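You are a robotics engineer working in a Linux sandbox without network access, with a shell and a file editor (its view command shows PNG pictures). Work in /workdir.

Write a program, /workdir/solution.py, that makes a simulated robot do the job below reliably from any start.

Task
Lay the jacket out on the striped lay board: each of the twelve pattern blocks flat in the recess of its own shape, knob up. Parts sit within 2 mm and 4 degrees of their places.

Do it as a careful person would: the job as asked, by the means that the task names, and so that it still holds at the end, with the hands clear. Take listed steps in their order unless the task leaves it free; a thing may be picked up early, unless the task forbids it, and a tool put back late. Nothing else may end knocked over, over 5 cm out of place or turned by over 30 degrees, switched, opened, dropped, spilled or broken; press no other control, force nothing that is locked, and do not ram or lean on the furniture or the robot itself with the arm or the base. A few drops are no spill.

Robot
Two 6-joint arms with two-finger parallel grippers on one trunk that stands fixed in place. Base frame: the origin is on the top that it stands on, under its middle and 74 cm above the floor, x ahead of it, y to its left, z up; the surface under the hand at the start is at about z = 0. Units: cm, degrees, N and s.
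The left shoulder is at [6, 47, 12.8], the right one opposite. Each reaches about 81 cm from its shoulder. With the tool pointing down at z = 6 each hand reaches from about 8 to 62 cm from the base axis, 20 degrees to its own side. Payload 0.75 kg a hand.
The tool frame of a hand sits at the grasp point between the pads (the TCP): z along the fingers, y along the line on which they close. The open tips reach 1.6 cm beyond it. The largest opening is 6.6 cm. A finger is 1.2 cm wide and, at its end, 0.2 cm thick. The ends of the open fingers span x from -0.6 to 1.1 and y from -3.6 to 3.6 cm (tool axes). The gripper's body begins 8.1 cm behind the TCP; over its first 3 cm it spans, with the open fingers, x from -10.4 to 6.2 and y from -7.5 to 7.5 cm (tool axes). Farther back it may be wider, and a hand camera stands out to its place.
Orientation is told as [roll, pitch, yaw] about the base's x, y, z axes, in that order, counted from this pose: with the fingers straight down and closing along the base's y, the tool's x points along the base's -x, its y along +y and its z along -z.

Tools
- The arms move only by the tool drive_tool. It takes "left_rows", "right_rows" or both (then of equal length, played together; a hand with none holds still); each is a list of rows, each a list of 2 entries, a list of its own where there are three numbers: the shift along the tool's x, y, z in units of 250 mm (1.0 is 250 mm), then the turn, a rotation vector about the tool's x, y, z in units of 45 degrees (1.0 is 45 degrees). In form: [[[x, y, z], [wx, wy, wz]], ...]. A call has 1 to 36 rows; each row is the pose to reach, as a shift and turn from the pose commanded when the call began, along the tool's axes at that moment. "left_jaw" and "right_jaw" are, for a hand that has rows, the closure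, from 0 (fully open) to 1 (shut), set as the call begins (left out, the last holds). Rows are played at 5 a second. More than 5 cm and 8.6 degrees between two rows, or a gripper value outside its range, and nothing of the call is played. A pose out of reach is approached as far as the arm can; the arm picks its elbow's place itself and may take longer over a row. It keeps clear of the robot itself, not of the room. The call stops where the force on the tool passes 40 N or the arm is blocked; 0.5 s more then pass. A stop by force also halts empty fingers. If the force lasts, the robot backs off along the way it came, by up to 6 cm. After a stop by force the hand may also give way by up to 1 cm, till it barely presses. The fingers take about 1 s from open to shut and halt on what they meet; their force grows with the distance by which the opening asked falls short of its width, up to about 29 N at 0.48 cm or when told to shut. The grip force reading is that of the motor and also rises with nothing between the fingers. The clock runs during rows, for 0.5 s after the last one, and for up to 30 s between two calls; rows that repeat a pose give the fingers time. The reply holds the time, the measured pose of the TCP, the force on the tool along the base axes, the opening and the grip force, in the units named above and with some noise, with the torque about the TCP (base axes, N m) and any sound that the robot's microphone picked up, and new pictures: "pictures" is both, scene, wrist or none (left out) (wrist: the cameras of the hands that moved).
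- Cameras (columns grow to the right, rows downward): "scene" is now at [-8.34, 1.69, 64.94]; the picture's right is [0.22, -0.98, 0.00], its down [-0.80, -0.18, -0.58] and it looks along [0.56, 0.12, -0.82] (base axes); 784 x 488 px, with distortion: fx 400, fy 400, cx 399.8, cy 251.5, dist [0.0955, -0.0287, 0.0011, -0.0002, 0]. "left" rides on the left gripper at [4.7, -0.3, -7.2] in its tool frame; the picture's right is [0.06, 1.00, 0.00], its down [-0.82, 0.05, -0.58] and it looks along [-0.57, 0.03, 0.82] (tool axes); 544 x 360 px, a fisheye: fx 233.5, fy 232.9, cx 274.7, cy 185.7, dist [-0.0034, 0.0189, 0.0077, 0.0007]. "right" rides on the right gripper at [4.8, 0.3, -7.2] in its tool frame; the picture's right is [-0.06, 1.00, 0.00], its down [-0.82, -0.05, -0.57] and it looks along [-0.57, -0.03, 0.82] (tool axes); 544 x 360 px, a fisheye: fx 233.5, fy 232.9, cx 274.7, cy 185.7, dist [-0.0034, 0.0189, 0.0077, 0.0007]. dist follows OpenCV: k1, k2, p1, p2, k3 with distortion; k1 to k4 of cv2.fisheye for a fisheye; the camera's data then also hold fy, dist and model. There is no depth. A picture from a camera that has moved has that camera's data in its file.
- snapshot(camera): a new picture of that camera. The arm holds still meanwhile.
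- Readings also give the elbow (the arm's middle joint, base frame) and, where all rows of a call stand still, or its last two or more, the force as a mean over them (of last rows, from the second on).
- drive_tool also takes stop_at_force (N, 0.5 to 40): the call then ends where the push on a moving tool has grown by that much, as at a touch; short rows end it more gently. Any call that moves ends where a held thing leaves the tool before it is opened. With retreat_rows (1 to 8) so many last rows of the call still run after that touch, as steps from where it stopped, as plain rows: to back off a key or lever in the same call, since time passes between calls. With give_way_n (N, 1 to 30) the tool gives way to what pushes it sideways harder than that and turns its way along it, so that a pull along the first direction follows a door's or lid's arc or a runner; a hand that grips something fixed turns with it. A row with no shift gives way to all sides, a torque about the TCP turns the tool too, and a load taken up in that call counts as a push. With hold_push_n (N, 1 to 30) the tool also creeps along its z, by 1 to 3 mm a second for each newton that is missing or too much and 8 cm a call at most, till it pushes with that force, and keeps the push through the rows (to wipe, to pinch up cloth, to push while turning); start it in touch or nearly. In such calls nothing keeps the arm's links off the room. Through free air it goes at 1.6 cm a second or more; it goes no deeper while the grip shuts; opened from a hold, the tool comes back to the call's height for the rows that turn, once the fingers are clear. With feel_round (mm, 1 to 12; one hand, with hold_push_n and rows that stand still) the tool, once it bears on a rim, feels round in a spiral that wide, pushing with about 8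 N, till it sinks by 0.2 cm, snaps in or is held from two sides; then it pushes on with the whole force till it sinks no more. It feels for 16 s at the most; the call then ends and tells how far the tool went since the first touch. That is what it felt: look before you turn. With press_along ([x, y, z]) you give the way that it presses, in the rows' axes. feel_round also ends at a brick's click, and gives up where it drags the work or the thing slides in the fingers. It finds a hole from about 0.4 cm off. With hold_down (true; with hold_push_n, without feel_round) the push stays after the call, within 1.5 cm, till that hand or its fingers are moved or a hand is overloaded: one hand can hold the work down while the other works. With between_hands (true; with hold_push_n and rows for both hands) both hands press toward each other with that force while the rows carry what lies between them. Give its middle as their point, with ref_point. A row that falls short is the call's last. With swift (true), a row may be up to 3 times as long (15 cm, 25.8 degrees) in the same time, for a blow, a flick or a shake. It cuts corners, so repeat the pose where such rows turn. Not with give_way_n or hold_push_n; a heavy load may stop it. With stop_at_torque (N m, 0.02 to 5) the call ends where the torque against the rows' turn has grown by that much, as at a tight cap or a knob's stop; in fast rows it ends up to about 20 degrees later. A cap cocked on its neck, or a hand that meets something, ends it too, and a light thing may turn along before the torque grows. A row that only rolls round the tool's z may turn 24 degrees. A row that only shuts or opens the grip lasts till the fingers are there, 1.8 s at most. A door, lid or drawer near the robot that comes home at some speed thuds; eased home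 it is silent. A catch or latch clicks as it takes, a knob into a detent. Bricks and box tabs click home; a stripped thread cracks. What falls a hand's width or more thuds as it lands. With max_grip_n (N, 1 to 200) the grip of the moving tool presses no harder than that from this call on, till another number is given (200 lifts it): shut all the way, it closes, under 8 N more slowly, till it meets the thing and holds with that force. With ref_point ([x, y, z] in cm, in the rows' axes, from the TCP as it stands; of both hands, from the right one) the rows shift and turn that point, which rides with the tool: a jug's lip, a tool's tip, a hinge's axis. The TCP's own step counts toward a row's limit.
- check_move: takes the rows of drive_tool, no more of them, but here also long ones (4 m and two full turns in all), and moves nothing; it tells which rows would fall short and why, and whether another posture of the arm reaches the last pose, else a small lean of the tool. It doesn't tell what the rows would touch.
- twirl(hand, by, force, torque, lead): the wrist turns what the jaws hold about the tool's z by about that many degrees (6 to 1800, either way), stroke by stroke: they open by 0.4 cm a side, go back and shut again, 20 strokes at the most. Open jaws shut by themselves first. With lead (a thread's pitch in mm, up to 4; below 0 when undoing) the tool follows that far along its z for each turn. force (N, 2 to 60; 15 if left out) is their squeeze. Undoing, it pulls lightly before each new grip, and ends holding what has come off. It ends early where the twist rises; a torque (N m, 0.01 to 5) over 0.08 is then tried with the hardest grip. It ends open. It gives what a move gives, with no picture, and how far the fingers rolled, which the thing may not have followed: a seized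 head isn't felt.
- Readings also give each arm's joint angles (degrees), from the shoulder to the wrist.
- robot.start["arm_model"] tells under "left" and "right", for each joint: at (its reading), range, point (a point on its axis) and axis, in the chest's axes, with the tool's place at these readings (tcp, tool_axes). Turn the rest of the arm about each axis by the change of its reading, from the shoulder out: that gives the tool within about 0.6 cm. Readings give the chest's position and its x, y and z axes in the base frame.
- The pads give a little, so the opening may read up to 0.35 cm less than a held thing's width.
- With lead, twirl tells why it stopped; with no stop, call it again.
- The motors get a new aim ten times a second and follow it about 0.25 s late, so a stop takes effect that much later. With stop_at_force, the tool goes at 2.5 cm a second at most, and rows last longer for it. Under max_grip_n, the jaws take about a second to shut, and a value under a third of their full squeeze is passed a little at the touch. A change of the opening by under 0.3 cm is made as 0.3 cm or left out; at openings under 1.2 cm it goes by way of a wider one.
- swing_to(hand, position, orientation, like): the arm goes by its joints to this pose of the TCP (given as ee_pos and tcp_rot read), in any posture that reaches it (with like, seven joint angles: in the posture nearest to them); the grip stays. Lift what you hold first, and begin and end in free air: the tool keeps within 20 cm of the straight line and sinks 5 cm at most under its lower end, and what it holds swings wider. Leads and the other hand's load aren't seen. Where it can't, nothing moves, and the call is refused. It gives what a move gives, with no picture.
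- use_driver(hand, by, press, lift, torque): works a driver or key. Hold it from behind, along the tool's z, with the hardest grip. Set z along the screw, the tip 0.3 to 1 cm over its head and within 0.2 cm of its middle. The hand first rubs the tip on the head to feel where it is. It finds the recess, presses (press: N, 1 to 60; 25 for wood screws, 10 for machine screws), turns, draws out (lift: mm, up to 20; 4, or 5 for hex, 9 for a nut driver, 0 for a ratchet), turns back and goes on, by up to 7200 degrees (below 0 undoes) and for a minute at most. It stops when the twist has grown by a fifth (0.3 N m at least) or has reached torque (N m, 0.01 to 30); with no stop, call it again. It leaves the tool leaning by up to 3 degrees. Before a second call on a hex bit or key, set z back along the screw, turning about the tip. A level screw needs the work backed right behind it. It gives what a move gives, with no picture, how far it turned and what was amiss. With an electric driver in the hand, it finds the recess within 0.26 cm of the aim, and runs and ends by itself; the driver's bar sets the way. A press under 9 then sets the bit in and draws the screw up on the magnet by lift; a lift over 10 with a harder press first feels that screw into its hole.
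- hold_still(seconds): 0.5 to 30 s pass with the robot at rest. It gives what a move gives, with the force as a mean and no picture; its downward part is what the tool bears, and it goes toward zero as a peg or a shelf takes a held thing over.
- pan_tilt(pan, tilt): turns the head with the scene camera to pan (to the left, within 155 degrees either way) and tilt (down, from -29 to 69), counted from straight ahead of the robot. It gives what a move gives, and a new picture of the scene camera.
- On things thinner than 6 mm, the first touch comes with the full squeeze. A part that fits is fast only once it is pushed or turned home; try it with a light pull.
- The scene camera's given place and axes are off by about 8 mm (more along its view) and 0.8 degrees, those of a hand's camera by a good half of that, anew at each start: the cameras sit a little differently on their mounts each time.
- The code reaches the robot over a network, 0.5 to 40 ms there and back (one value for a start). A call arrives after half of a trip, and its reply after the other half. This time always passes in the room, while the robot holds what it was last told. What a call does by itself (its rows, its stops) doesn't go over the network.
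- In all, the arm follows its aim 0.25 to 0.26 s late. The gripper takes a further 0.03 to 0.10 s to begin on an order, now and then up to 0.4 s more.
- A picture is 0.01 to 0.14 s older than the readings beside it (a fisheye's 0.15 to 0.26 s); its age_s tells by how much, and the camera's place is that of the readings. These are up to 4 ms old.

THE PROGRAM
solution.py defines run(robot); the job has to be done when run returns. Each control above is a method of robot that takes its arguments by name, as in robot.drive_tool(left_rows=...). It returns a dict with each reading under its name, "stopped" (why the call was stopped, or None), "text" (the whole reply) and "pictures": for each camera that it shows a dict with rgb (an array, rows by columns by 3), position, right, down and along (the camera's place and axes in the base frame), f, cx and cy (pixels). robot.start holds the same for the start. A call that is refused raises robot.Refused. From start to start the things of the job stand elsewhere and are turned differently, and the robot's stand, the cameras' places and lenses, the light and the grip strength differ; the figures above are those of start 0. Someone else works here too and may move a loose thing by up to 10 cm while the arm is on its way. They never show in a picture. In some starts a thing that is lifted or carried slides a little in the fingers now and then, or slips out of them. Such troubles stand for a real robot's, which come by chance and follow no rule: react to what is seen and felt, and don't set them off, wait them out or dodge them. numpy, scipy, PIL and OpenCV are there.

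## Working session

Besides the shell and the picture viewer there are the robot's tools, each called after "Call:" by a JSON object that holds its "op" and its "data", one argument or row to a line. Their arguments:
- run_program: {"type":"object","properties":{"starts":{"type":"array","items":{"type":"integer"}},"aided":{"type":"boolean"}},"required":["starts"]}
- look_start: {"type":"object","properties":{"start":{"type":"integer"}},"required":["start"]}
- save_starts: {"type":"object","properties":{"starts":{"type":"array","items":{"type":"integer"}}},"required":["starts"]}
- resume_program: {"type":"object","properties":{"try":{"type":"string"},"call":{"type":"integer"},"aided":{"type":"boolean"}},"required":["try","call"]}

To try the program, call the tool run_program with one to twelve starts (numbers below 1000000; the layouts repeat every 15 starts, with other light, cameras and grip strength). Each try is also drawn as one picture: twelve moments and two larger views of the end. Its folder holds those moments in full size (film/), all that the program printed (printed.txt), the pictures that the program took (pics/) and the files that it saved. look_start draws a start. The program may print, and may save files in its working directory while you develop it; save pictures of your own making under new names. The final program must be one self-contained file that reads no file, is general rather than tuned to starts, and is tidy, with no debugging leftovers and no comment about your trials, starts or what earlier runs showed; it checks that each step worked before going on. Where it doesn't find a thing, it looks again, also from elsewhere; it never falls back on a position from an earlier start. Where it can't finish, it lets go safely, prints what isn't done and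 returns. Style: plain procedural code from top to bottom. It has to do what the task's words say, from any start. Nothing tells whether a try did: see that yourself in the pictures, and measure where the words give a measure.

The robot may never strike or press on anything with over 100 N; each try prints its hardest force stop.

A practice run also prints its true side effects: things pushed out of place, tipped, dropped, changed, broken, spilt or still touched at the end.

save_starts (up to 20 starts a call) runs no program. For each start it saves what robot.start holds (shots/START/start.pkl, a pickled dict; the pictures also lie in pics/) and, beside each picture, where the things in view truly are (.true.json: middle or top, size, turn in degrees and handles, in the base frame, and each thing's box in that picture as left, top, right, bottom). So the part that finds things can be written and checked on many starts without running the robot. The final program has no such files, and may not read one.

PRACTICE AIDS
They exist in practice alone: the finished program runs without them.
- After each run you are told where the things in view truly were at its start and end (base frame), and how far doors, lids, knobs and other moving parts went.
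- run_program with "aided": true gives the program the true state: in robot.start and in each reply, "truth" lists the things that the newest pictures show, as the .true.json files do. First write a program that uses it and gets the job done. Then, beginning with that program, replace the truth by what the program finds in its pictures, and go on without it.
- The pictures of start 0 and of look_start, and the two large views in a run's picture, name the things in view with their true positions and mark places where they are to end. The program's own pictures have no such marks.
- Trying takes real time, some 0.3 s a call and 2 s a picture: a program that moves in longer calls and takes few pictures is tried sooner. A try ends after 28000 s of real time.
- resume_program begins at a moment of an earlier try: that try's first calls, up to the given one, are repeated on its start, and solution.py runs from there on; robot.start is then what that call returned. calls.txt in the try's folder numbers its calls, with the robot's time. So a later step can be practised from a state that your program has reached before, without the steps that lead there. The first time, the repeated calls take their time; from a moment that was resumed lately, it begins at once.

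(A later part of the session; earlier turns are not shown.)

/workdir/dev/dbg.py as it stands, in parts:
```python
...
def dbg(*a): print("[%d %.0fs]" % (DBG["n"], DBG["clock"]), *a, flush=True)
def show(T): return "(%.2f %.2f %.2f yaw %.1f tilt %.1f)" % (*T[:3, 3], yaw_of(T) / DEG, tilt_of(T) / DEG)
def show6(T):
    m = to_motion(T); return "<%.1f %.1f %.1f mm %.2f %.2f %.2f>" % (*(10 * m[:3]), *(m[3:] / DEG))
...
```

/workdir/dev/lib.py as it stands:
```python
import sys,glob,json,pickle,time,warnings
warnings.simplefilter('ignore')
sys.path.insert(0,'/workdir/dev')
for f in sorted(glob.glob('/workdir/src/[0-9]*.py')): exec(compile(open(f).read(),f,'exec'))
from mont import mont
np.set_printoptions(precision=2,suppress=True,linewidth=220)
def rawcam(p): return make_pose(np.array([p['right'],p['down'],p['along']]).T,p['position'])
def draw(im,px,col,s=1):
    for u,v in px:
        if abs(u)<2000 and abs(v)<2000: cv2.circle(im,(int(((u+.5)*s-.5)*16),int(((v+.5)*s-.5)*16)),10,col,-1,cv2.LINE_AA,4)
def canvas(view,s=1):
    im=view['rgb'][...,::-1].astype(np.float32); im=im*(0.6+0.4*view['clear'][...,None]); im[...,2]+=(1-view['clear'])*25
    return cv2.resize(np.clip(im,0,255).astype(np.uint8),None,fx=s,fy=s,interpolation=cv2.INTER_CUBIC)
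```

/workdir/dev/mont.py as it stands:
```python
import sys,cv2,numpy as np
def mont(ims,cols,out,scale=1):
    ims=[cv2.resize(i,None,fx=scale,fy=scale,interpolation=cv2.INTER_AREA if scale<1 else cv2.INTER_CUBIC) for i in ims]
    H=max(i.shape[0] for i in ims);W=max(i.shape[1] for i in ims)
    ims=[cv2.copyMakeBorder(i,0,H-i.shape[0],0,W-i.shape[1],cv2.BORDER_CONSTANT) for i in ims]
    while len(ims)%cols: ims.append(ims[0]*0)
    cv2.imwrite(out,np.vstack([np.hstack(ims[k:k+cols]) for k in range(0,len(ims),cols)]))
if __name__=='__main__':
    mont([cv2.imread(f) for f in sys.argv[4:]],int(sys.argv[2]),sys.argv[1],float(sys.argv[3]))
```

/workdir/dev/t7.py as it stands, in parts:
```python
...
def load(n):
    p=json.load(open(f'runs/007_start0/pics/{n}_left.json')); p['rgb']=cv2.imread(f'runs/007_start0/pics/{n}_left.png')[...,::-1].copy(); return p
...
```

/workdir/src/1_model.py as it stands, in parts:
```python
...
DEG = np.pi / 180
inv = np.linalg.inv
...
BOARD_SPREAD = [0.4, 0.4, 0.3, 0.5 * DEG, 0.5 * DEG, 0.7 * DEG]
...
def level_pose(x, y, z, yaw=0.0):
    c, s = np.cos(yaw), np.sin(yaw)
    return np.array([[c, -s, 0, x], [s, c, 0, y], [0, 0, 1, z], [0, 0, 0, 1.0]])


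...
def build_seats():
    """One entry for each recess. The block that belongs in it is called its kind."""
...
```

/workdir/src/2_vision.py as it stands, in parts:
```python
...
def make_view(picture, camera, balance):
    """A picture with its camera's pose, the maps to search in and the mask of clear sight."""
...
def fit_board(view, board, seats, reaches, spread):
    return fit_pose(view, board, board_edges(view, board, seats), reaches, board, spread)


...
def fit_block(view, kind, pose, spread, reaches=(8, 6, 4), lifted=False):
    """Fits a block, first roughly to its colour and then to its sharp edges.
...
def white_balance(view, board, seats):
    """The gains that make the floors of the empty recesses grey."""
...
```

```bash
cd /workdir; cat src/5_plan.py src/6_work.py
```

```text
# ---------------------------------------------------------------- planning

def grip_pose(heading, tilt):
    """The tool in the frame of the block that it holds, leaning about its closing line."""
    return level_pose(0, 0, GRIP_HEIGHT, heading) @ pitched(np.pi - tilt) @ level_pose(*-GRIP_POINT)


def grip_choices(kind, most_tilt):
    """Grips with their costs, the best first: upright, and closing along the block's length."""
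    choices = [(tilt + 1.8 * kind["radius"] * np.cos(heading * DEG) ** 2, heading, tilt)
               for tilt in range(0, most_tilt + 1, 4) for heading in range(0, 360, 10)]
    return [(cost, grip_pose(heading * DEG, tilt * DEG)) for cost, heading, tilt in sorted(choices)]


def posture_cost(job, arm, tool, lift, spare):
    """How awkward it is to hold the tool there and so much higher; infinite if it can't be."""
    cost = 0
    postures = [joints_for(arm, pose) for pose in (tool, raised(tool, lift))]
    for joints in postures:
        if joints is None:
            return np.inf
        _, shoulder, elbow, roll, pitch, spin = joints / DEG
        if shoulder > 78.5 or elbow < 13 or abs(roll) > 80 or not 10 < pitch < 119 or abs(spin) > 162:
            return np.inf
        cost += (0.25 * max(0, 40 - elbow) + 0.1 * max(0, abs(roll) - 40)
                 + 0.25 * max(0, 30 - pitch) + 0.1 * max(0, abs(spin) - 130))
    room = [clearance(job, arm, joints, spare) for joints in postures]
    return cost + 5 * max(0, 2.5 - room[1]) if min(room) > 0.5 else np.inf


def plan_carry(job, arm, block, goal, most_tilt):
    """The best grip with which the arm takes the block where it lies and sets it at the goal."""
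    best = {"cost": np.inf}
    for cost, grip in grip_choices(block["kind"], most_tilt):
        if cost >= best["cost"]:
            break
        cost += posture_cost(job, arm, block["pose"] @ grip, LOOK_HEIGHT, block)
        if cost < best["cost"]:
            cost += posture_cost(job, arm, goal @ grip, CARRY_Z - goal[2, 3], block)
        if cost < best["cost"]:
            best = {"cost": cost, "arm": arm, "block": block, "grip": grip, "goal": goal, "seat": None}
    return best


def open_seats(job, kind):
    return [seat for seat in job["seats"]
            if seat["block"] is None and seat["kind"]["name"] == kind["name"]]


def plan_seating(job, block):
    """The best way for either arm to take the block straight to its recess."""
    plans = [{"cost": np.inf}]
    for arm in job["arms"]:
        if tilt_needed(arm, block["pose"]) <= MOST_SEATING_TILT:
            for seat in open_seats(job, block["kind"]):
                for pose in seat["poses"]:
                    plan = plan_carry(job, arm, block, job["board"] @ pose, MOST_SEATING_TILT)
                    cost = plan["cost"] + (0 if arm is job["working"] else 8)
                    plans.append(dict(plan, cost=cost, seat=seat, seat_pose=pose))
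    return min(plans, key=lambda plan: plan["cost"])


def tilt_needed(arm, pose):
    """About how many degrees the tool has to lean outward to reach that far."""
    return np.interp(norm(pose[:2, 3] - shoulder_of(arm)[:2]), (52, 58, 66, 78, 80), (0, 3, 27, 60, 200))


def hardship(job, kind, pose):
    """How far the tool must lean to take a block from there to its recess."""
    return min(max(tilt_needed(arm, pose), tilt_needed(arm, job["board"] @ seat["poses"][0]))
               + 0.2 * tilt_needed(arm, pose)
               for arm in job["arms"] for seat in open_seats(job, kind))


def lies_free(job, block, pose):
    """Whether the block could lie there: on the table and apart from everything else."""
    points = placed(pose, block["kind"]["edge"][0][::5])
    beside = (np.abs(placed(inv(job["board"]), points)[:, :2]) - BOARD_HALF).max(1)
    if cv2.pointPolygonTest(job["table"], tuple(pose[:2, 3]), True) < 0 or beside.min() < 2:
        return False
    if any(norm(points[:, :2] - SHOULDER[:2] * [abs(side), side], axis=1).min() < radius
           for side, radius in ((1, 14), (-1, 14), (0, 9))):
        return False
    for other in job["loose"]:
        if other is not block:
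            others = placed(other["pose"], other["kind"]["edge"][0][::5])
            if norm(points[:, None, :2] - others[:, :2], axis=2).min() < 2.5:
                return False
    return True


def plan_shift(job, block):
    """A way to lay the block on a free spot of the table from which it is easier to seat."""
    kind, here = block["kind"], block["pose"]
    spots = [level_pose(x, y, PLATE) for x in range(8, 72, 3) for y in range(-45, 46, 3)]
    spots = [(hardship(job, kind, spot) + 0.1 * norm(spot[:2, 3] - here[:2, 3]), spot)
             for spot in spots if not over_board(job, spot, 3)]
    arms = [arm for arm in job["arms"] if tilt_needed(arm, here) <= MOST_TILT]
    nearer = None
    for _, spot in sorted(spots, key=lambda entry: entry[0]):
        if nearer and hardship(job, kind, spot) > MOST_SEATING_TILT:
            break
        for arm in arms:
            if any(tilt_needed(arm, a) > tilt_needed(arm, b) + 38 for a, b in ((here, spot), (spot, here))) and tilt_needed(arm, here) > 44:
                continue
            bearing = [np.arctan2(*(pose[:2, 3] - shoulder_of(arm)[:2])[::-1]) for pose in (here, spot)]
            for turn in (0, 60, -60, 120, -120, 180)[:1 if tilt_needed(arm, here) > 20 else 6]:
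                goal = spot @ level_pose(0, 0, 0, yaw_of(here) + bearing[1] - bearing[0] + turn * DEG)
                if not lies_free(job, block, goal):
                    continue
                plan = plan_carry(job, arm, block, goal, MOST_TILT)
                if plan["cost"] == np.inf:
                    continue
                block["pose"] = goal
                seatable = plan_seating(job, block)["cost"] < np.inf
                block["pose"] = here
                if seatable:
                    return plan
                if not nearer and hardship(job, kind, spot) < hardship(job, kind, here) - 8:
                    nearer = plan
    return nearer


def plan_next(job):
    """What to do next: seat the easiest block, or else shift one that no arm can seat."""
    blocks = [block for block in job["loose"] if job["tries"].get(block["kind"]["name"], 0) < MOST_TRIES]
    plans = [plan_seating(job, block) for block in blocks]
    plans = [plan for plan in plans if plan["cost"] < np.inf]
    if plans:
        return min(plans, key=lambda plan: plan["cost"] - 40 * plan["block"].get("seen", 0)
                   - 100 * over_board(job, plan["block"]["pose"])
                   + 25 * job["tries"].get(plan["block"]["kind"]["name"], 0))
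    for block in sorted(blocks, key=lambda block: hardship(job, block["kind"], block["pose"])):
        plan = plan_shift(job, block)
        if plan:
            return plan
    return None


# ---------------------------------------------------------------- taking a block

def refit_block(view, kind, pose, spread, lifted=False):
    """Fits a block close to the pose where it should be, or freely if that is clearly better."""
    close = fit_block(view, kind, pose, spread, lifted=lifted)
    dbg("   fit", kind["name"], close["count"], "%.2f" % close["share"], show6(inv(pose) @ close["pose"]))  # DBG
    overlay(view, kind, close["pose"])  # DBG
    if close["share"] > 0.85:
        return close
    free = fit_block(view, kind, pose, [0.6] * 3 + [8 * DEG] * 3, (20, 14, 10, 7, 5, 4), lifted)
    dbg("      free", free["count"], "%.2f" % free["share"], show6(inv(pose) @ free["pose"]))  # DBG
    return free if free["share"] > max(0.55, close["share"] + 0.12) else close


def identify(job, view, block):
    """Corrects kind and pose of a block from a close view. Tells whether it was found."""
    kinds = distinct([seat["kind"] for seat in job["seats"] if seat["block"] is None
                      and seat["kind"]["paint"] == block["kind"]["paint"]])
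    middle = block["pose"][:2, 3]
    fits = []
    for found in loose_candidates(job, view, kinds, middle - 20, (40, 40), 0.2):
        same = found["kind"]["name"] == block["kind"]["name"]
        apart = norm(found["pose"][:2, 3] - middle)
        taken = any(overlap(found, other) for other in job["loose"] if other is not block)
        if found["rank"] > 0.2 and (apart < 4 or same and not taken):
            fit = refit_block(view, found["kind"], found["pose"], LYING_SPREAD)
            fits.append(dict(fit, kind=found["kind"], rank=found["rank"] + fit["share"]))
            if len(fits) == 4 or fit["share"] > 0.95:
                break
    best = max(fits, key=lambda fit: fit["rank"], default=None)
    if best is None or best["share"] < 0.55:
        return False
    if best["kind"]["name"] != block["kind"]["name"]:
        namesakes = [other for other in job["loose"] if other["kind"]["name"] == best["kind"]["name"]]
        if len(namesakes) == len(open_seats(job, best["kind"])):
            min(namesakes, key=lambda other: other["score"])["kind"] = block["kind"]
    block.update(kind=best["kind"], pose=best["pose"], score=best["rank"], seen=1)
    return True


def still_there(before, after, distance):
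    change = to_motion(inv(before) @ after)
    return norm(change[:3]) < distance and norm(change[3:]) < 8 * distance * DEG


def holds_knob(arm):
    return abs(arm["opening"] - 2 * KNOB_RADIUS + 0.1) < 0.35


def take(job, plan):
    """Looks at the block and takes it by its knob. False if the plan no longer fits it."""
    arm, block, grip = plan["arm"], plan["block"], plan["grip"]
    kind, planned = block["kind"], block["pose"]
    travel(job, arm, reach_for(arm, raised(planned @ grip, LOOK_HEIGHT)), FULL_OPENING)
    if not identify(job, hand_view(arm), block):
        raise RuntimeError(f"the {kind['name']} isn't where it was seen")
    dbg("  look", block["kind"]["name"], show(block["pose"]), "moved", show6(inv(planned) @ block["pose"]))  # DBG
    if (block["kind"]["name"] != kind["name"] or not still_there(planned, block["pose"], 2.5)
            or any(joints_for(arm, raised(block["pose"] @ grip, z)) is None for z in (0, LOOK_HEIGHT))):
        return False

    near = NEAR_HEIGHT + 2 * ramp(tilt_of(grip), 30 * DEG, 55 * DEG)
    move_tool(arm, raised(block["pose"] @ grip, near), 0.25, opening=APPROACH_OPENING)
    fit = refit_block(hand_view(arm), kind, block["pose"], LYING_SPREAD)
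    if fit["share"] < 0.5 or not still_there(block["pose"], fit["pose"], 0.7):
        move_tool(arm, raised(block["pose"] @ grip, LOOK_HEIGHT))
        return False
    block["pose"] = fit["pose"]
    move_tool(arm, block["pose"] @ grip, 0.12, speed=0.8)
    dbg("  at grip", show6(inv(block["pose"] @ grip) @ true_tool(arm)))  # DBG

    set_jaws(arm, 0)
    if not holds_knob(arm):
        raise RuntimeError(f"the fingers missed the knob of the {kind['name']}")
    held = inv(true_tool(arm)) @ block["pose"]
    held[1, 3] = 0
    arm["held"] = {"kind": kind, "pose": held, "from": block["pose"]}
    job["loose"] = [other for other in job["loose"] if other is not block]
    move_tool(arm, raised(true_tool(arm), max(2, CARRY_Z - block["pose"][2, 3])))
    dbg("  lifted", arm["opening"], arm["reply"][arm["name"] + "_grasp_force"])  # DBG
    return True


def check_hold(arm):
    if not holds_knob(arm):
        name, arm["held"] = arm["held"]["kind"]["name"], None
        raise RuntimeError(f"the {name} slipped out of the fingers")


def held_pose(arm):
    return true_tool(arm) @ arm["held"]["pose"]


def move_held(arm, pose, within=None, speed=1.0):
    move_tool(arm, pose @ inv(arm["held"]["pose"]), within, speed)


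def carry(job, arm, goal):
    """Carries the held block to high above the goal."""
    check_hold(arm)
    above = raised(goal, CARRY_Z - goal[2, 3])
    travel(job, arm, reach_for(arm, above @ inv(arm["held"]["pose"])))


def let_go(arm):
    """Takes the load off the fingers, opens them and rises straight."""
    drive(arm, [arm["joints"] + lead(arm, arm["joints"], np.zeros(6))] * 2)
    set_jaws(arm, RELEASE_OPENING)
    arm["held"] = None
    move_tool(arm, raised(true_tool(arm), 2.2), speed=0.7)
    move_tool(arm, raised(true_tool(arm), 2.3), opening=FULL_OPENING)


def lay_down(job, arm, goal):
    """Lays the held block on the table."""
    carry(job, arm, goal)
    kind = arm["held"]["kind"]
    move_held(arm, raised(goal, 0.8), 0.2)
    bear_down(arm, goal, 0.25)
    job["loose"].append({"kind": kind, "pose": levelled(held_pose(arm), PLATE), "score": 2})
    let_go(arm)


# ---------------------------------------------------------------- seating a block

def sight_seat(job, arm, board):
    """Measures the held block and the board in one picture.

    Gives the board's pose, and whether the block showed well enough to be measured.
    """
    view, held, tool = hand_view(arm), arm["held"], true_tool(arm)
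    check_hold(arm)
    fit = refit_block(view, held["kind"], tool @ held["pose"], HELD_SPREAD, lifted=True)
    measured = fit["share"] > 0.55
    if measured:
        held["pose"] = inv(tool) @ fit["pose"]
    view = without_block(view, held["kind"], tool @ held["pose"])
    fit = fit_board(view, board, job["seats"], (12, 8, 5, 4, 3, 2, 2), BOARD_SPREAD)
    dbg("   board", fit["count"], "%.2f" % fit["share"], show6(inv(board) @ fit["pose"]))  # DBG
    overlay_board(view, fit["pose"], job["seats"])  # DBG
    if fit["share"] < 0.4 or fit["count"] < 40:
        raise RuntimeError("the board isn't where it was seen")
    return fit["pose"], measured


def bear_down(arm, pose, depth):
    """Aims the held block so far below a pose that it will come to bear on what is there."""
    glide(arm, reach_for(arm, raised(pose, -depth) @ inv(arm["held"]["pose"])), 0.35, free=False)


def stir(arm, pose, radius, turn):
    """Lets the wrist move the bearing block along a widening spiral about the pose."""
    joints = reach_for(arm, raised(pose, -BEARING) @ inv(arm["held"]["pose"]))
    back = inv(tool_pose(arm, joints) @ arm["held"]["pose"])
    slopes = np.array([to_motion(back @ tool_pose(arm, joints + 1e-4 * unit) @ arm["held"]["pose"])
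                       for unit in np.eye(6)[3:]]).T[[0, 1, 5]] / 1e-4
    phase = np.arange(1, 31) * 2 * np.pi / 7
    size = np.linspace(0.3, 1, len(phase))
    shifts = size * [radius * np.cos(phase), radius * np.sin(phase), turn * np.sin(0.61 * phase)]
    wrist = np.vstack([np.zeros(3), np.linalg.solve(slopes, shifts).T])
    aims = []
    for before, after in zip(wrist, wrist[1:]):
        step = joints + np.r_[0, 0, 0, after]
        step += lead(arm, step, np.r_[0, 0, 0, np.sign(after - before)])
        aims.append(np.r_[arm["aim"][:3], step[3:]])
    drive(arm, aims + [np.r_[arm["aim"][:3], (joints + lead(arm, joints, np.zeros(6)))[3:]]])


def ease_in(arm, goal):
    """Lowers the lined-up block, stirs it if it comes to bear on the rim, and presses it home."""
    on_top = raised(goal, RECESS_DEPTH)
    move_held(arm, raised(on_top, 0.2), 0.06, speed=0.35)
    dbg("  low miss", show6(inv(goal) @ held_pose(arm)))  # DBG
    bear_down(arm, on_top, BEARING)
    dbg("  bearing", show6(inv(goal) @ held_pose(arm)), force(arm))  # DBG
    for radius, turn in ((0.2, 0.4), (0.35, 1.0), (None, None)):
        if height_over(arm, on_top) < -0.2:
            bear_down(arm, goal, BEARING)
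            dbg("  pressed", show6(inv(goal) @ held_pose(arm)), force(arm))  # DBG
            if height_over(arm, goal) < 0.15:
                return True
        if radius:
            stir(arm, on_top, radius, turn * DEG)
            dbg("  stirred", show6(inv(goal) @ held_pose(arm)), force(arm))  # DBG
    return False


def height_over(arm, pose):
    return (inv(pose) @ held_pose(arm))[2, 3]


def seat_block(job, arm, seat_pose):
    """Lines the held block up over its recess and eases it in. Tells whether it went in."""
    carry(job, arm, job["board"] @ seat_pose)
    board, _ = sight_seat(job, arm, job["board"])
    for _ in range(4):
        for _ in range(3):
            move_held(arm, raised(board @ seat_pose, RECESS_DEPTH + HOVER), 0.08)
            board, measured = sight_seat(job, arm, board)
            miss = to_motion(inv(board @ seat_pose) @ held_pose(arm))
            dbg("  hover miss", measured, show6(inv(board @ seat_pose) @ held_pose(arm)))  # DBG
            if measured and norm(miss[:2]) < 0.2 and norm(miss[3:]) < 1.5 * DEG:
                break
        if not measured:
            return False
        if ease_in(arm, board @ seat_pose):
            let_go(arm)
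            return True
    return False


def lies_in(kind, miss):
    """Whether a block that is so far off its seated pose lies flat in the recess."""
    corners = placed(from_motion(miss), at_height(kind["outline"], 0))
    return norm(miss[:2]) < 0.17 and corners[:, 2].max() < 0.25


def confirm_seated(job, arm, seat, seat_pose):
    """Measures the released block against the board, and books it as seated if it lies flat."""
    view, kind = hand_view(arm), seat["kind"]
    board = fit_board(without_block(view, kind, job["board"] @ seat_pose), job["board"], job["seats"],
                      (12, 8, 5, 4, 3, 2, 2), BOARD_SPREAD)["pose"]
    fit = refit_block(view, kind, board @ seat_pose, [0.1, 0.1, 0.2, 1.5 * DEG, 1.5 * DEG, 1 * DEG])
    miss = to_motion(inv(board @ seat_pose) @ fit["pose"])
    dbg("  confirm", show6(from_motion(miss)))  # DBG
    if fit["share"] < 0.5 or not lies_in(kind, miss):
        raise RuntimeError(f"the {kind['name']} doesn't lie flat in its recess")
    flat = fit_block(view, kind, board @ seat_pose, [0.05, 0.05, 0.005, 0.001, 0.001, 0.5 * DEG], ())
    dbg("  seated at", show6(inv(board @ seat_pose) @ flat["pose"]))  # DBG
    seat["block"] = levelled(inv(board) @ flat["pose"], PLATE - RECESS_DEPTH)


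# ---------------------------------------------------------------- the job

def carry_out(job, plan):
    arm = plan["arm"]
    if job["working"] is not None and job["working"] is not arm:
        park(job, job["working"])
    job["working"] = arm
    if not take(job, plan):
        return
    if plan["seat"] is None:
        lay_down(job, arm, plan["goal"])
    elif seat_block(job, arm, plan["seat_pose"]):
        confirm_seated(job, arm, plan["seat"], plan["seat_pose"])
    else:
        raise RuntimeError(f"the {plan['block']['kind']['name']} doesn't go into its recess")


def recover(job):
    """Gets the working hand free and empty, and takes stock of the table anew."""
    arm = job["working"]
    if arm["held"] and holds_knob(arm):
        move_tool(arm, raised(true_tool(arm), max(0.5, CARRY_Z - held_pose(arm)[2, 3])))
        swing(arm, arm["aim"])
        lay_down(job, arm, arm["held"]["from"])
    else:
        arm["held"] = None
        set_jaws(arm, max(arm["opening"], RELEASE_OPENING))
        move_tool(arm, raised(true_tool(arm), max(0.5, 9 - true_tool(arm)[2, 3])))
        swing(arm, arm["aim"])
    park(job, arm)
    survey(job)


def run(robot):
    robot = Recorder(robot)  # DBG
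    job = {"robot": robot, "arms": [make_arm(robot, name) for name in SIDES], "working": None,
           "seats": build_seats(), "loose": [], "tries": {}, "head_error": np.eye(4),
           "balance": np.ones(3)}
    set_up(job)
    for _ in range(30):
        plan = plan_next(job)
        if plan is None:
            break
        name = plan["block"]["kind"]["name"]
        dbg("PLAN", name, plan["arm"]["name"], "tilt %d heading %d" % (round(tilt_of(plan["grip"]) / DEG), round(np.arctan2(-plan["grip"][0, 1], plan["grip"][1, 1]) / DEG)), "seat" if plan["seat"] else "shift", show(plan["block"]["pose"]), "->", show(plan["goal"]))  # DBG
        try:
            carry_out(job, plan)
        except RuntimeError as trouble:
            print(f"Trying again: {trouble}.")
            job["tries"][name] = job["tries"].get(name, 0) + 1
            recover(job)
        if DBG_STOP(job): break  # DBG
    for arm in job["arms"]:
        park(job, arm)
```

View /workdir/runs/008_start0/film.png

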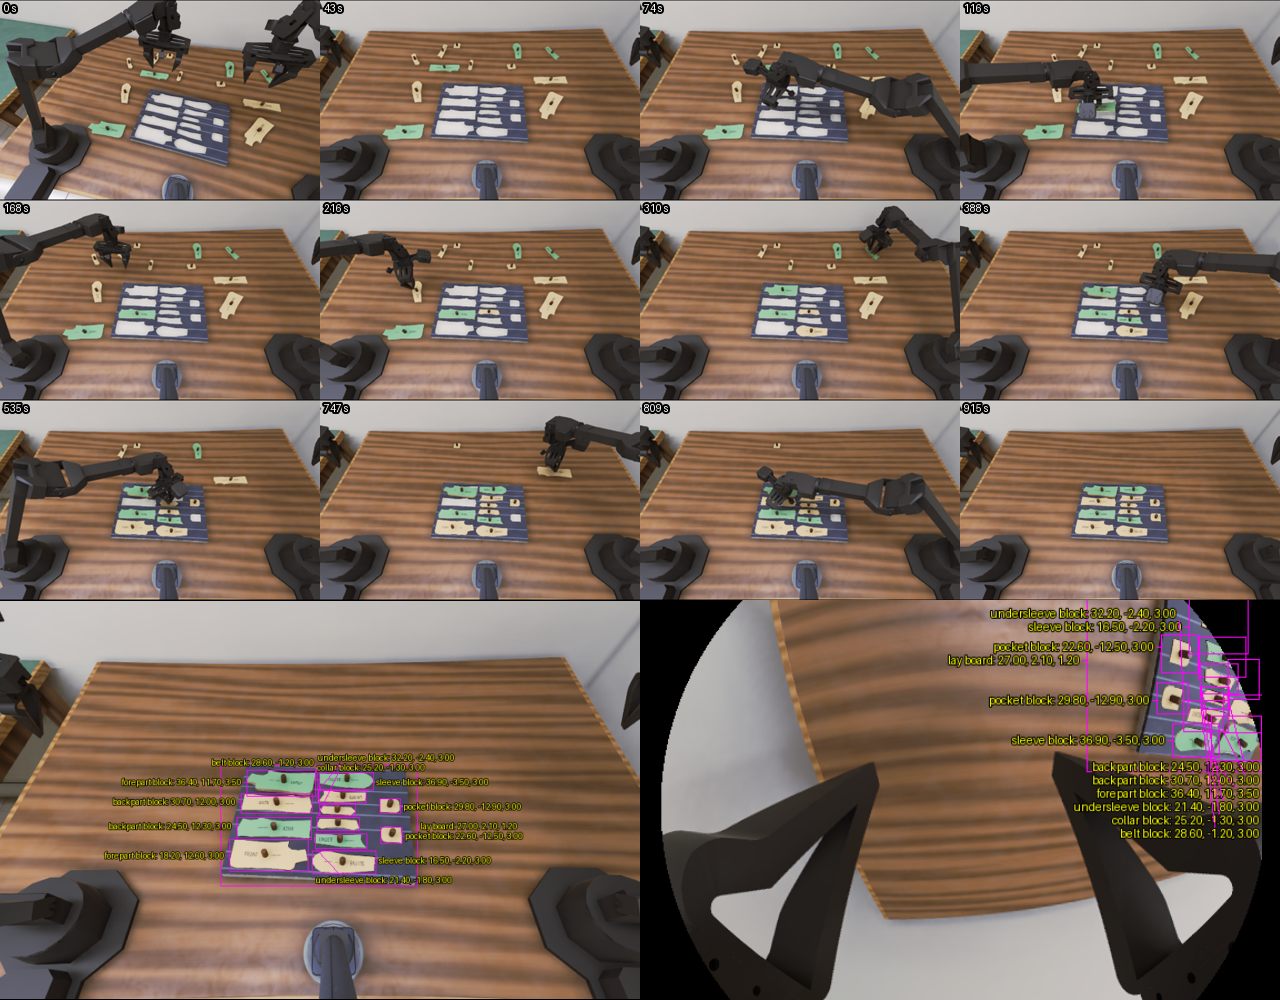

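```bash
cd /workdir; ls runs/008_start0/pics | grep png | tr '\n' ' '; echo; sed -n '1,12p;125,135p' runs/008_start0/calls.txt | cut -c1-200; ls -la runs/005_start4/log.pkl runs/003_start0/log.pkl; du -sh runs/008_start0/pics runs/006_start0/pics runs/005_start4/pics; python3 - <<'E'
import cv2,glob,numpy as np
fs=sorted(glob.glob('runs/008_start0/film/*.png'))
ims=[]
for f in fs[6:]:
    im=cv2.imread(f); print(f,im.shape)
    h,w=im.shape[:2]
    c=im[int(.38*h):int(.62*h),int(.3*w):int(.56*w)]
    c=cv2.resize(c,None,fx=3,fy=3,interpolation=cv2.INTER_CUBIC); cv2.putText(c,f.split('/')[-1],(5,20),0,.7,(0,0,255),2); ims.append(c)
cv2.imwrite('v/a.png',np.vstack([np.hstack(ims[i:i+2]) for i in (0,2,4)]))
E
```

```text
000_left.png 000_right.png 000_scene.png 003_scene.png 005_left.png 008_left.png 011_left.png 015_left.png 018_left.png 022_right.png 025_right.png 028_right.png 032_right.png 035_right.png 039_scene.png 042_left.png 047_left.png 055_left.png 057_left.png 068_left.png 071_left.png 082_left.png 086_left.png 089_left.png 095_left.png 098_left.png 110_left.png 113_left.png 115_left.png 121_left.png 124_left.png 133_left.png 135_left.png 137_left.png 143_left.png 147_left.png 159_left.png 163_right.png 168_right.png 177_right.png 183_right.png 194_right.png 198_right.png 207_right.png 209_right.png 212_right.png 218_right.png 223_right.png 225_right.png 237_right.png 240_right.png 242_right.png 248_right.png 253_right.png 258_right.png 260_right.png 274_right.png 276_right.png 287_right.png 292_left.png 296_left.png 302_left.png 308_left.png 320_left.png 323_left.png 325_left.png 332_left.png 336_left.png 347_left.png 349_left.png 362_left.png 365_right.png 368_right.png 375_right.png 377_right.png 388_right.png 390_right.png 392_right.png 402_right.png 407_right.png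 412_right.png 417_right.png 432_scene.png 434_right.png 436_right.png 442_right.png 445_right.png 457_right.png 461_left.png 463_left.png 465_left.png 479_right.png 481_right.png 486_right.png 489_right.png 501_right.png 
1 1.8 s swing_to
2 3.5 s swing_to
3 4.7 s pan_tilt
4 6.2 s drive_tool
5 6.9 s drive_tool
6 13.1 s drive_tool
7 13.8 s drive_tool
8 18.7 s drive_tool
9 19.4 s drive_tool
10 27.6 s drive_tool
11 28.9 s drive_tool
12 29.7 s drive_tool
125 278.7 s drive_tool
126 280.3 s drive_tool
127 281.2 s drive_tool
128 283.0 s drive_tool
129 285.1 s drive_tool
130 286.6 s drive_tool
131 287.4 s drive_tool
132 293.5 s drive_tool
133 299.6 s drive_tool
134 300.4 s drive_tool
135 302.4 s drive_tool
-rw-r--r-- 1 agent agent 17110092 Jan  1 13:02 runs/003_start0/log.pkl
-rw-r--r-- 1 agent agent  3620440 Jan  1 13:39 runs/005_start4/log.pkl
25M	runs/008_start0/pics
1.9M	runs/006_start0/pics
1.6M	runs/005_start4/pics
runs/008_start0/film/06_310s.png (400, 640, 3)
runs/008_start0/film/07_388s.png (400, 640, 3)
runs/008_start0/film/08_535s.png (400, 640, 3)
runs/008_start0/film/09_747s.png (400, 640, 3)
runs/008_start0/film/10_809s.png (400, 640, 3)
runs/008_start0/film/11_915s.png (400, 640, 3)
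```

View /workdir/v/a.png

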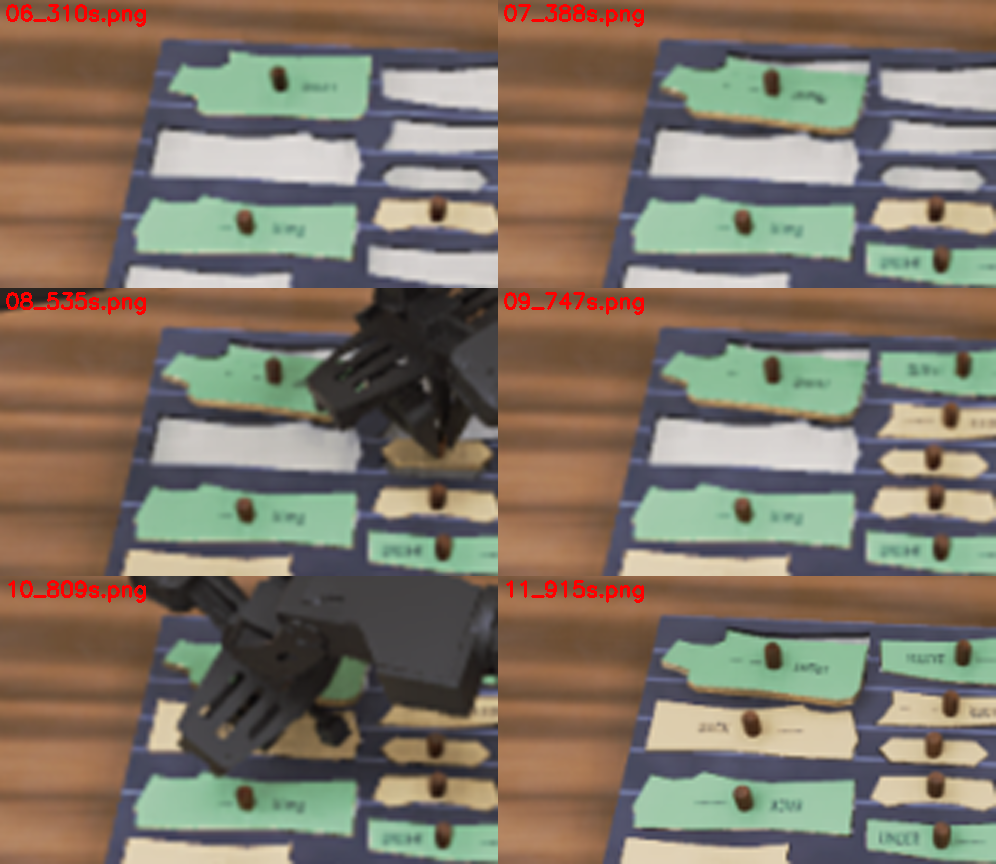

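```bash
cd /workdir; cd runs/008_start0/pics; python3 /workdir/dev/mont.py /workdir/v/a.png 3 0.9 159_left.png 168_right.png 177_right.png 183_right.png 194_right.png 198_right.png 207_right.png 209_right.png 218_right.png; sed -n '131,186p' ../calls.txt | tr '\n' ';'
```

```text
131 287.4 s drive_tool;132 293.5 s drive_tool;133 299.6 s drive_tool;134 300.4 s drive_tool;135 302.4 s drive_tool;136 303.6 s drive_tool;137 304.7 s drive_tool;138 305.9 s drive_tool;139 306.6 s drive_tool;140 308.6 s drive_tool;141 309.7 s drive_tool;142 310.9 s drive_tool;143 312.0 s drive_tool;144 314.0 s drive_tool;145 316.3 s drive_tool;146 322.3 s drive_tool;147 323.0 s drive_tool;148 325.3 s drive_tool;149 326.4 s drive_tool;150 327.6 s drive_tool;151 328.7 s drive_tool;152 329.5 s drive_tool;153 331.1 s drive_tool;154 332.2 s drive_tool;155 333.6 s drive_tool;156 334.7 s drive_tool;157 336.3 s drive_tool;158 343.0 s drive_tool;159 349.8 s drive_tool;160 351.5 s drive_tool;161 352.9 s drive_tool;162 353.6 s drive_tool;163 354.9 s drive_tool;164 356.0 s drive_tool;165 357.1 s drive_tool;166 357.9 s drive_tool;167 359.3 s drive_tool;168 360.9 s drive_tool;169 362.4 s drive_tool;170 363.4 s drive_tool;171 365.1 s drive_tool;172 367.2 s drive_tool;173 368.8 s drive_tool;174 369.5 s drive_tool;175 374.2 s drive_tool;176 374.9 s drive_tool;177 376.9 s drive_tool;178 378.1 s drive_tool;179 378.8 s drive_tool;180 380.8 s drive_tool;181 382.8 s drive_tool;182 385.1 s drive_tool;183 388.3 s drive_tool;184 389.0 s drive_tool;185 391.0 s drive_tool;186 392.2 s drive_tool;
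```

View /workdir/v/a.png

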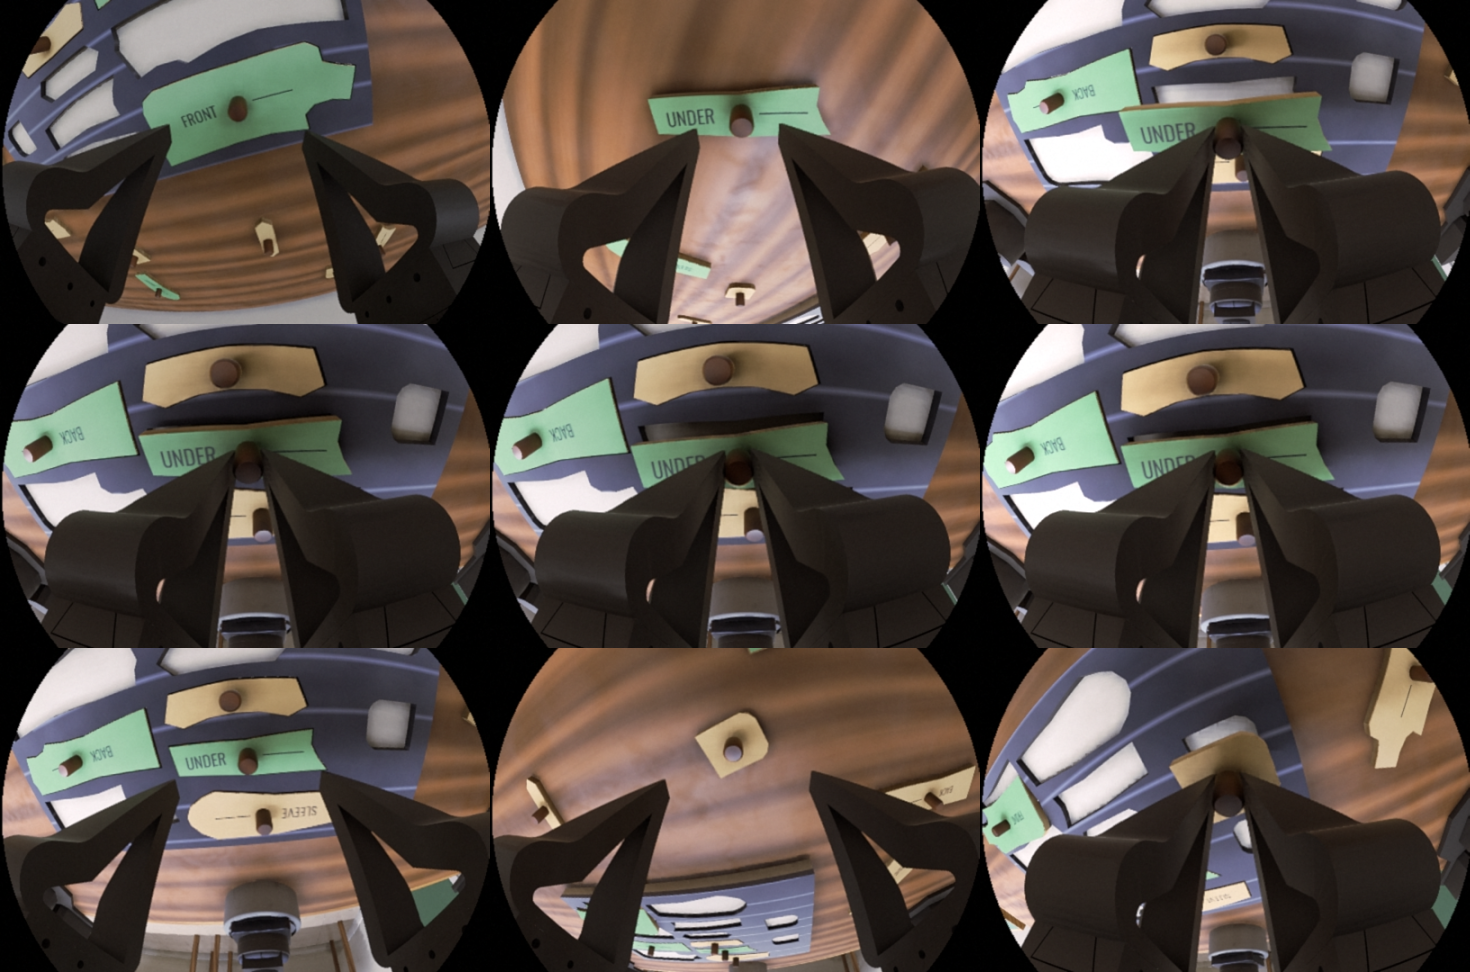

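```bash
cd /workdir; python3 - <<'E'
import cv2,numpy as np
d='runs/008_start0/pics/'
a=cv2.imread(d+'209_right.png')[230:360,60:260]; b=cv2.imread(d+'218_right.png')[130:260,0:200]; c=cv2.imread(d+'212_right.png')[230:360,60:260]; e=cv2.imread(d+'163_right.png')[230:360,170:370]
r=lambda x:cv2.resize(x,None,fx=3.5,fy=3.5,interpolation=cv2.INTER_CUBIC)
cv2.imwrite('v/a.png',np.vstack([np.hstack([r(a),r(b)]),np.hstack([r(c),r(e)])]))
E
```

```text
(no output)
```

View /workdir/v/a.png

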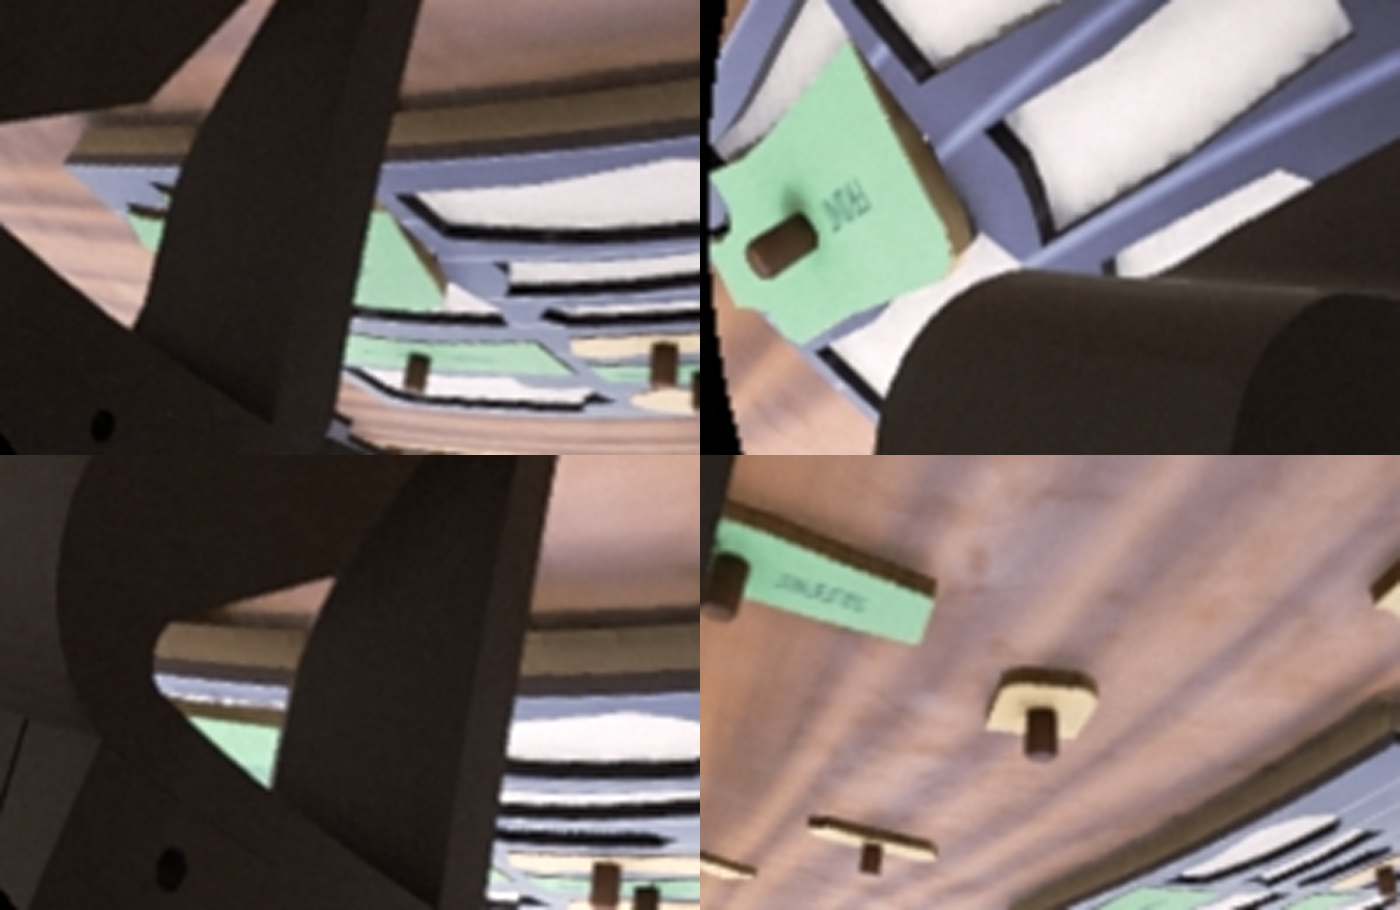

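```bash
cd /workdir; ls runs/008_start0/pics | grep -v png | head -5; cat runs/008_start0/pics/432_scene.json; cat dev/ed.py; cat > dev/t20.py <<'E'
exec(open('/workdir/dev/lib.py').read()); exec(open('/workdir/dev/dbg.py').read())
def pic(f):
    p=json.load(open(f[:-4]+'.json')); p['rgb']=cv2.imread(f)[...,::-1].copy(); return p
p=pic('/workdir/runs/008_start0/pics/432_scene.png'); p0=pic('/workdir/runs/008_start0/pics/039_scene.png')
seats=build_seats(); board=level_pose(26.95,2.27,2.3,-93.1*DEG)
v0=make_view(p0,rawcam(p0),np.ones(3)); f0=fit_board(v0,board,seats,(12,8,5,4,3,2,2),[2,2,2,.03,.03,.06]); print(f0['count'],f0['share'],show(f0['pose']))
bal=white_balance(v0,f0['pose'],seats)
for i,s in enumerate(seats):
    if i not in (3,11): s['block']=s['poses'][0]
v=make_view(p,board@inv(f0['pose'])@rawcam(p),bal)
f=fit_board(v,board,seats,(5,4,3,2,2),BOARD_SPREAD); print(f['count'],f['share'],show6(inv(board)@f['pose']))
for s in seats:
    if s['block'] is None: continue
    e=f['pose']@s['block']
    a=fit_block(v,s['kind'],e,[.3,.3,.005,.001,.001,3*DEG],(4,3))
    b=fit_block(v,s['kind'],e,[.03,.03,.005,.001,.001,.2*DEG],())
    print(s['kind']['name'].ljust(18),a['count'],'%.2f'%a['share'],show6(inv(e)@a['pose']),b['count'],'%.2f'%b['share'])
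E
python3 dev/t20.py
```

```text
000_left.json
000_right.json
000_scene.json
003_scene.json
005_left.json
{"position": [-8.56, -0.01, 64.49], "right": [-0.0016, -1.0, 0.0], "down": [-0.8489, 0.0014, -0.5286], "along": [0.5286, -0.0009, -0.8489], "f": 400.0, "cx": 399.8, "cy": 251.5, "fy": 400.0, "dist": [0.0955, -0.0287, 0.0011, -0.0002, 0], "model": "radial", "age_s": 0.029}def sub(f,*pairs):
    p='/workdir/src/'+f if not f.startswith('/') else f; s=open(p).read()
    for a,b in zip(pairs[::2],pairs[1::2]):
        assert s.count(a)==1,(s.count(a),a)
        s=s.replace(a,b)
    open(p,'w').write(s)
def func(f,name,new):
    import re
    p='/workdir/src/'+f; s=open(p).read(); a=s.index('def %s('%name)
    m=re.search(r'\n\n\n(def |# ---)',s[a:]); b=a+m.start()+1 if m else len(s)
    open(p,'w').write(s[:a]+new.lstrip('\n')+s[b:] if new.strip() else s[:a]+s[b+2:])
1575 0.9656652360515021 (27.08 0.96 2.96 yaw -93.1 tilt 0.7)
1287 0.8888121546961326 <-0.3 0.1 0.3 mm -0.03 -0.20 -0.15>
tan forepart       258 0.97 <0.1 0.8 0.0 mm -0.00 0.00 0.06> 258 0.97
green forepart     142 0.57 <-2.0 -2.2 -0.0 mm -0.01 0.00 -4.30> 79 0.31
green backpart     242 1.00 <-0.7 0.1 0.0 mm 0.00 0.00 0.28> 242 1.00
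tan sleeve         182 0.98 <-0.3 -0.6 0.0 mm 0.00 -0.00 -0.29> 184 0.99
green sleeve       182 1.00 <-0.2 0.3 -0.0 mm 0.00 -0.00 0.10> 182 0.99
green undersleeve  152 0.99 <0.2 -0.1 0.0 mm 0.00 -0.00 0.24> 151 0.99
tan undersleeve    133 0.92 <0.4 0.4 -0.0 mm -0.00 0.00 -0.30> 132 0.90
tan collar         104 0.95 <-0.8 -0.6 0.0 mm 0.00 0.00 -0.21> 104 0.96
tan belt           85 0.99 <0.7 0.4 0.0 mm 0.00 0.00 -0.40> 86 0.99
tan pocket         77 1.00 <0.0 -0.0 0.0 mm 0.00 0.00 -0.09> 77 1.00
```

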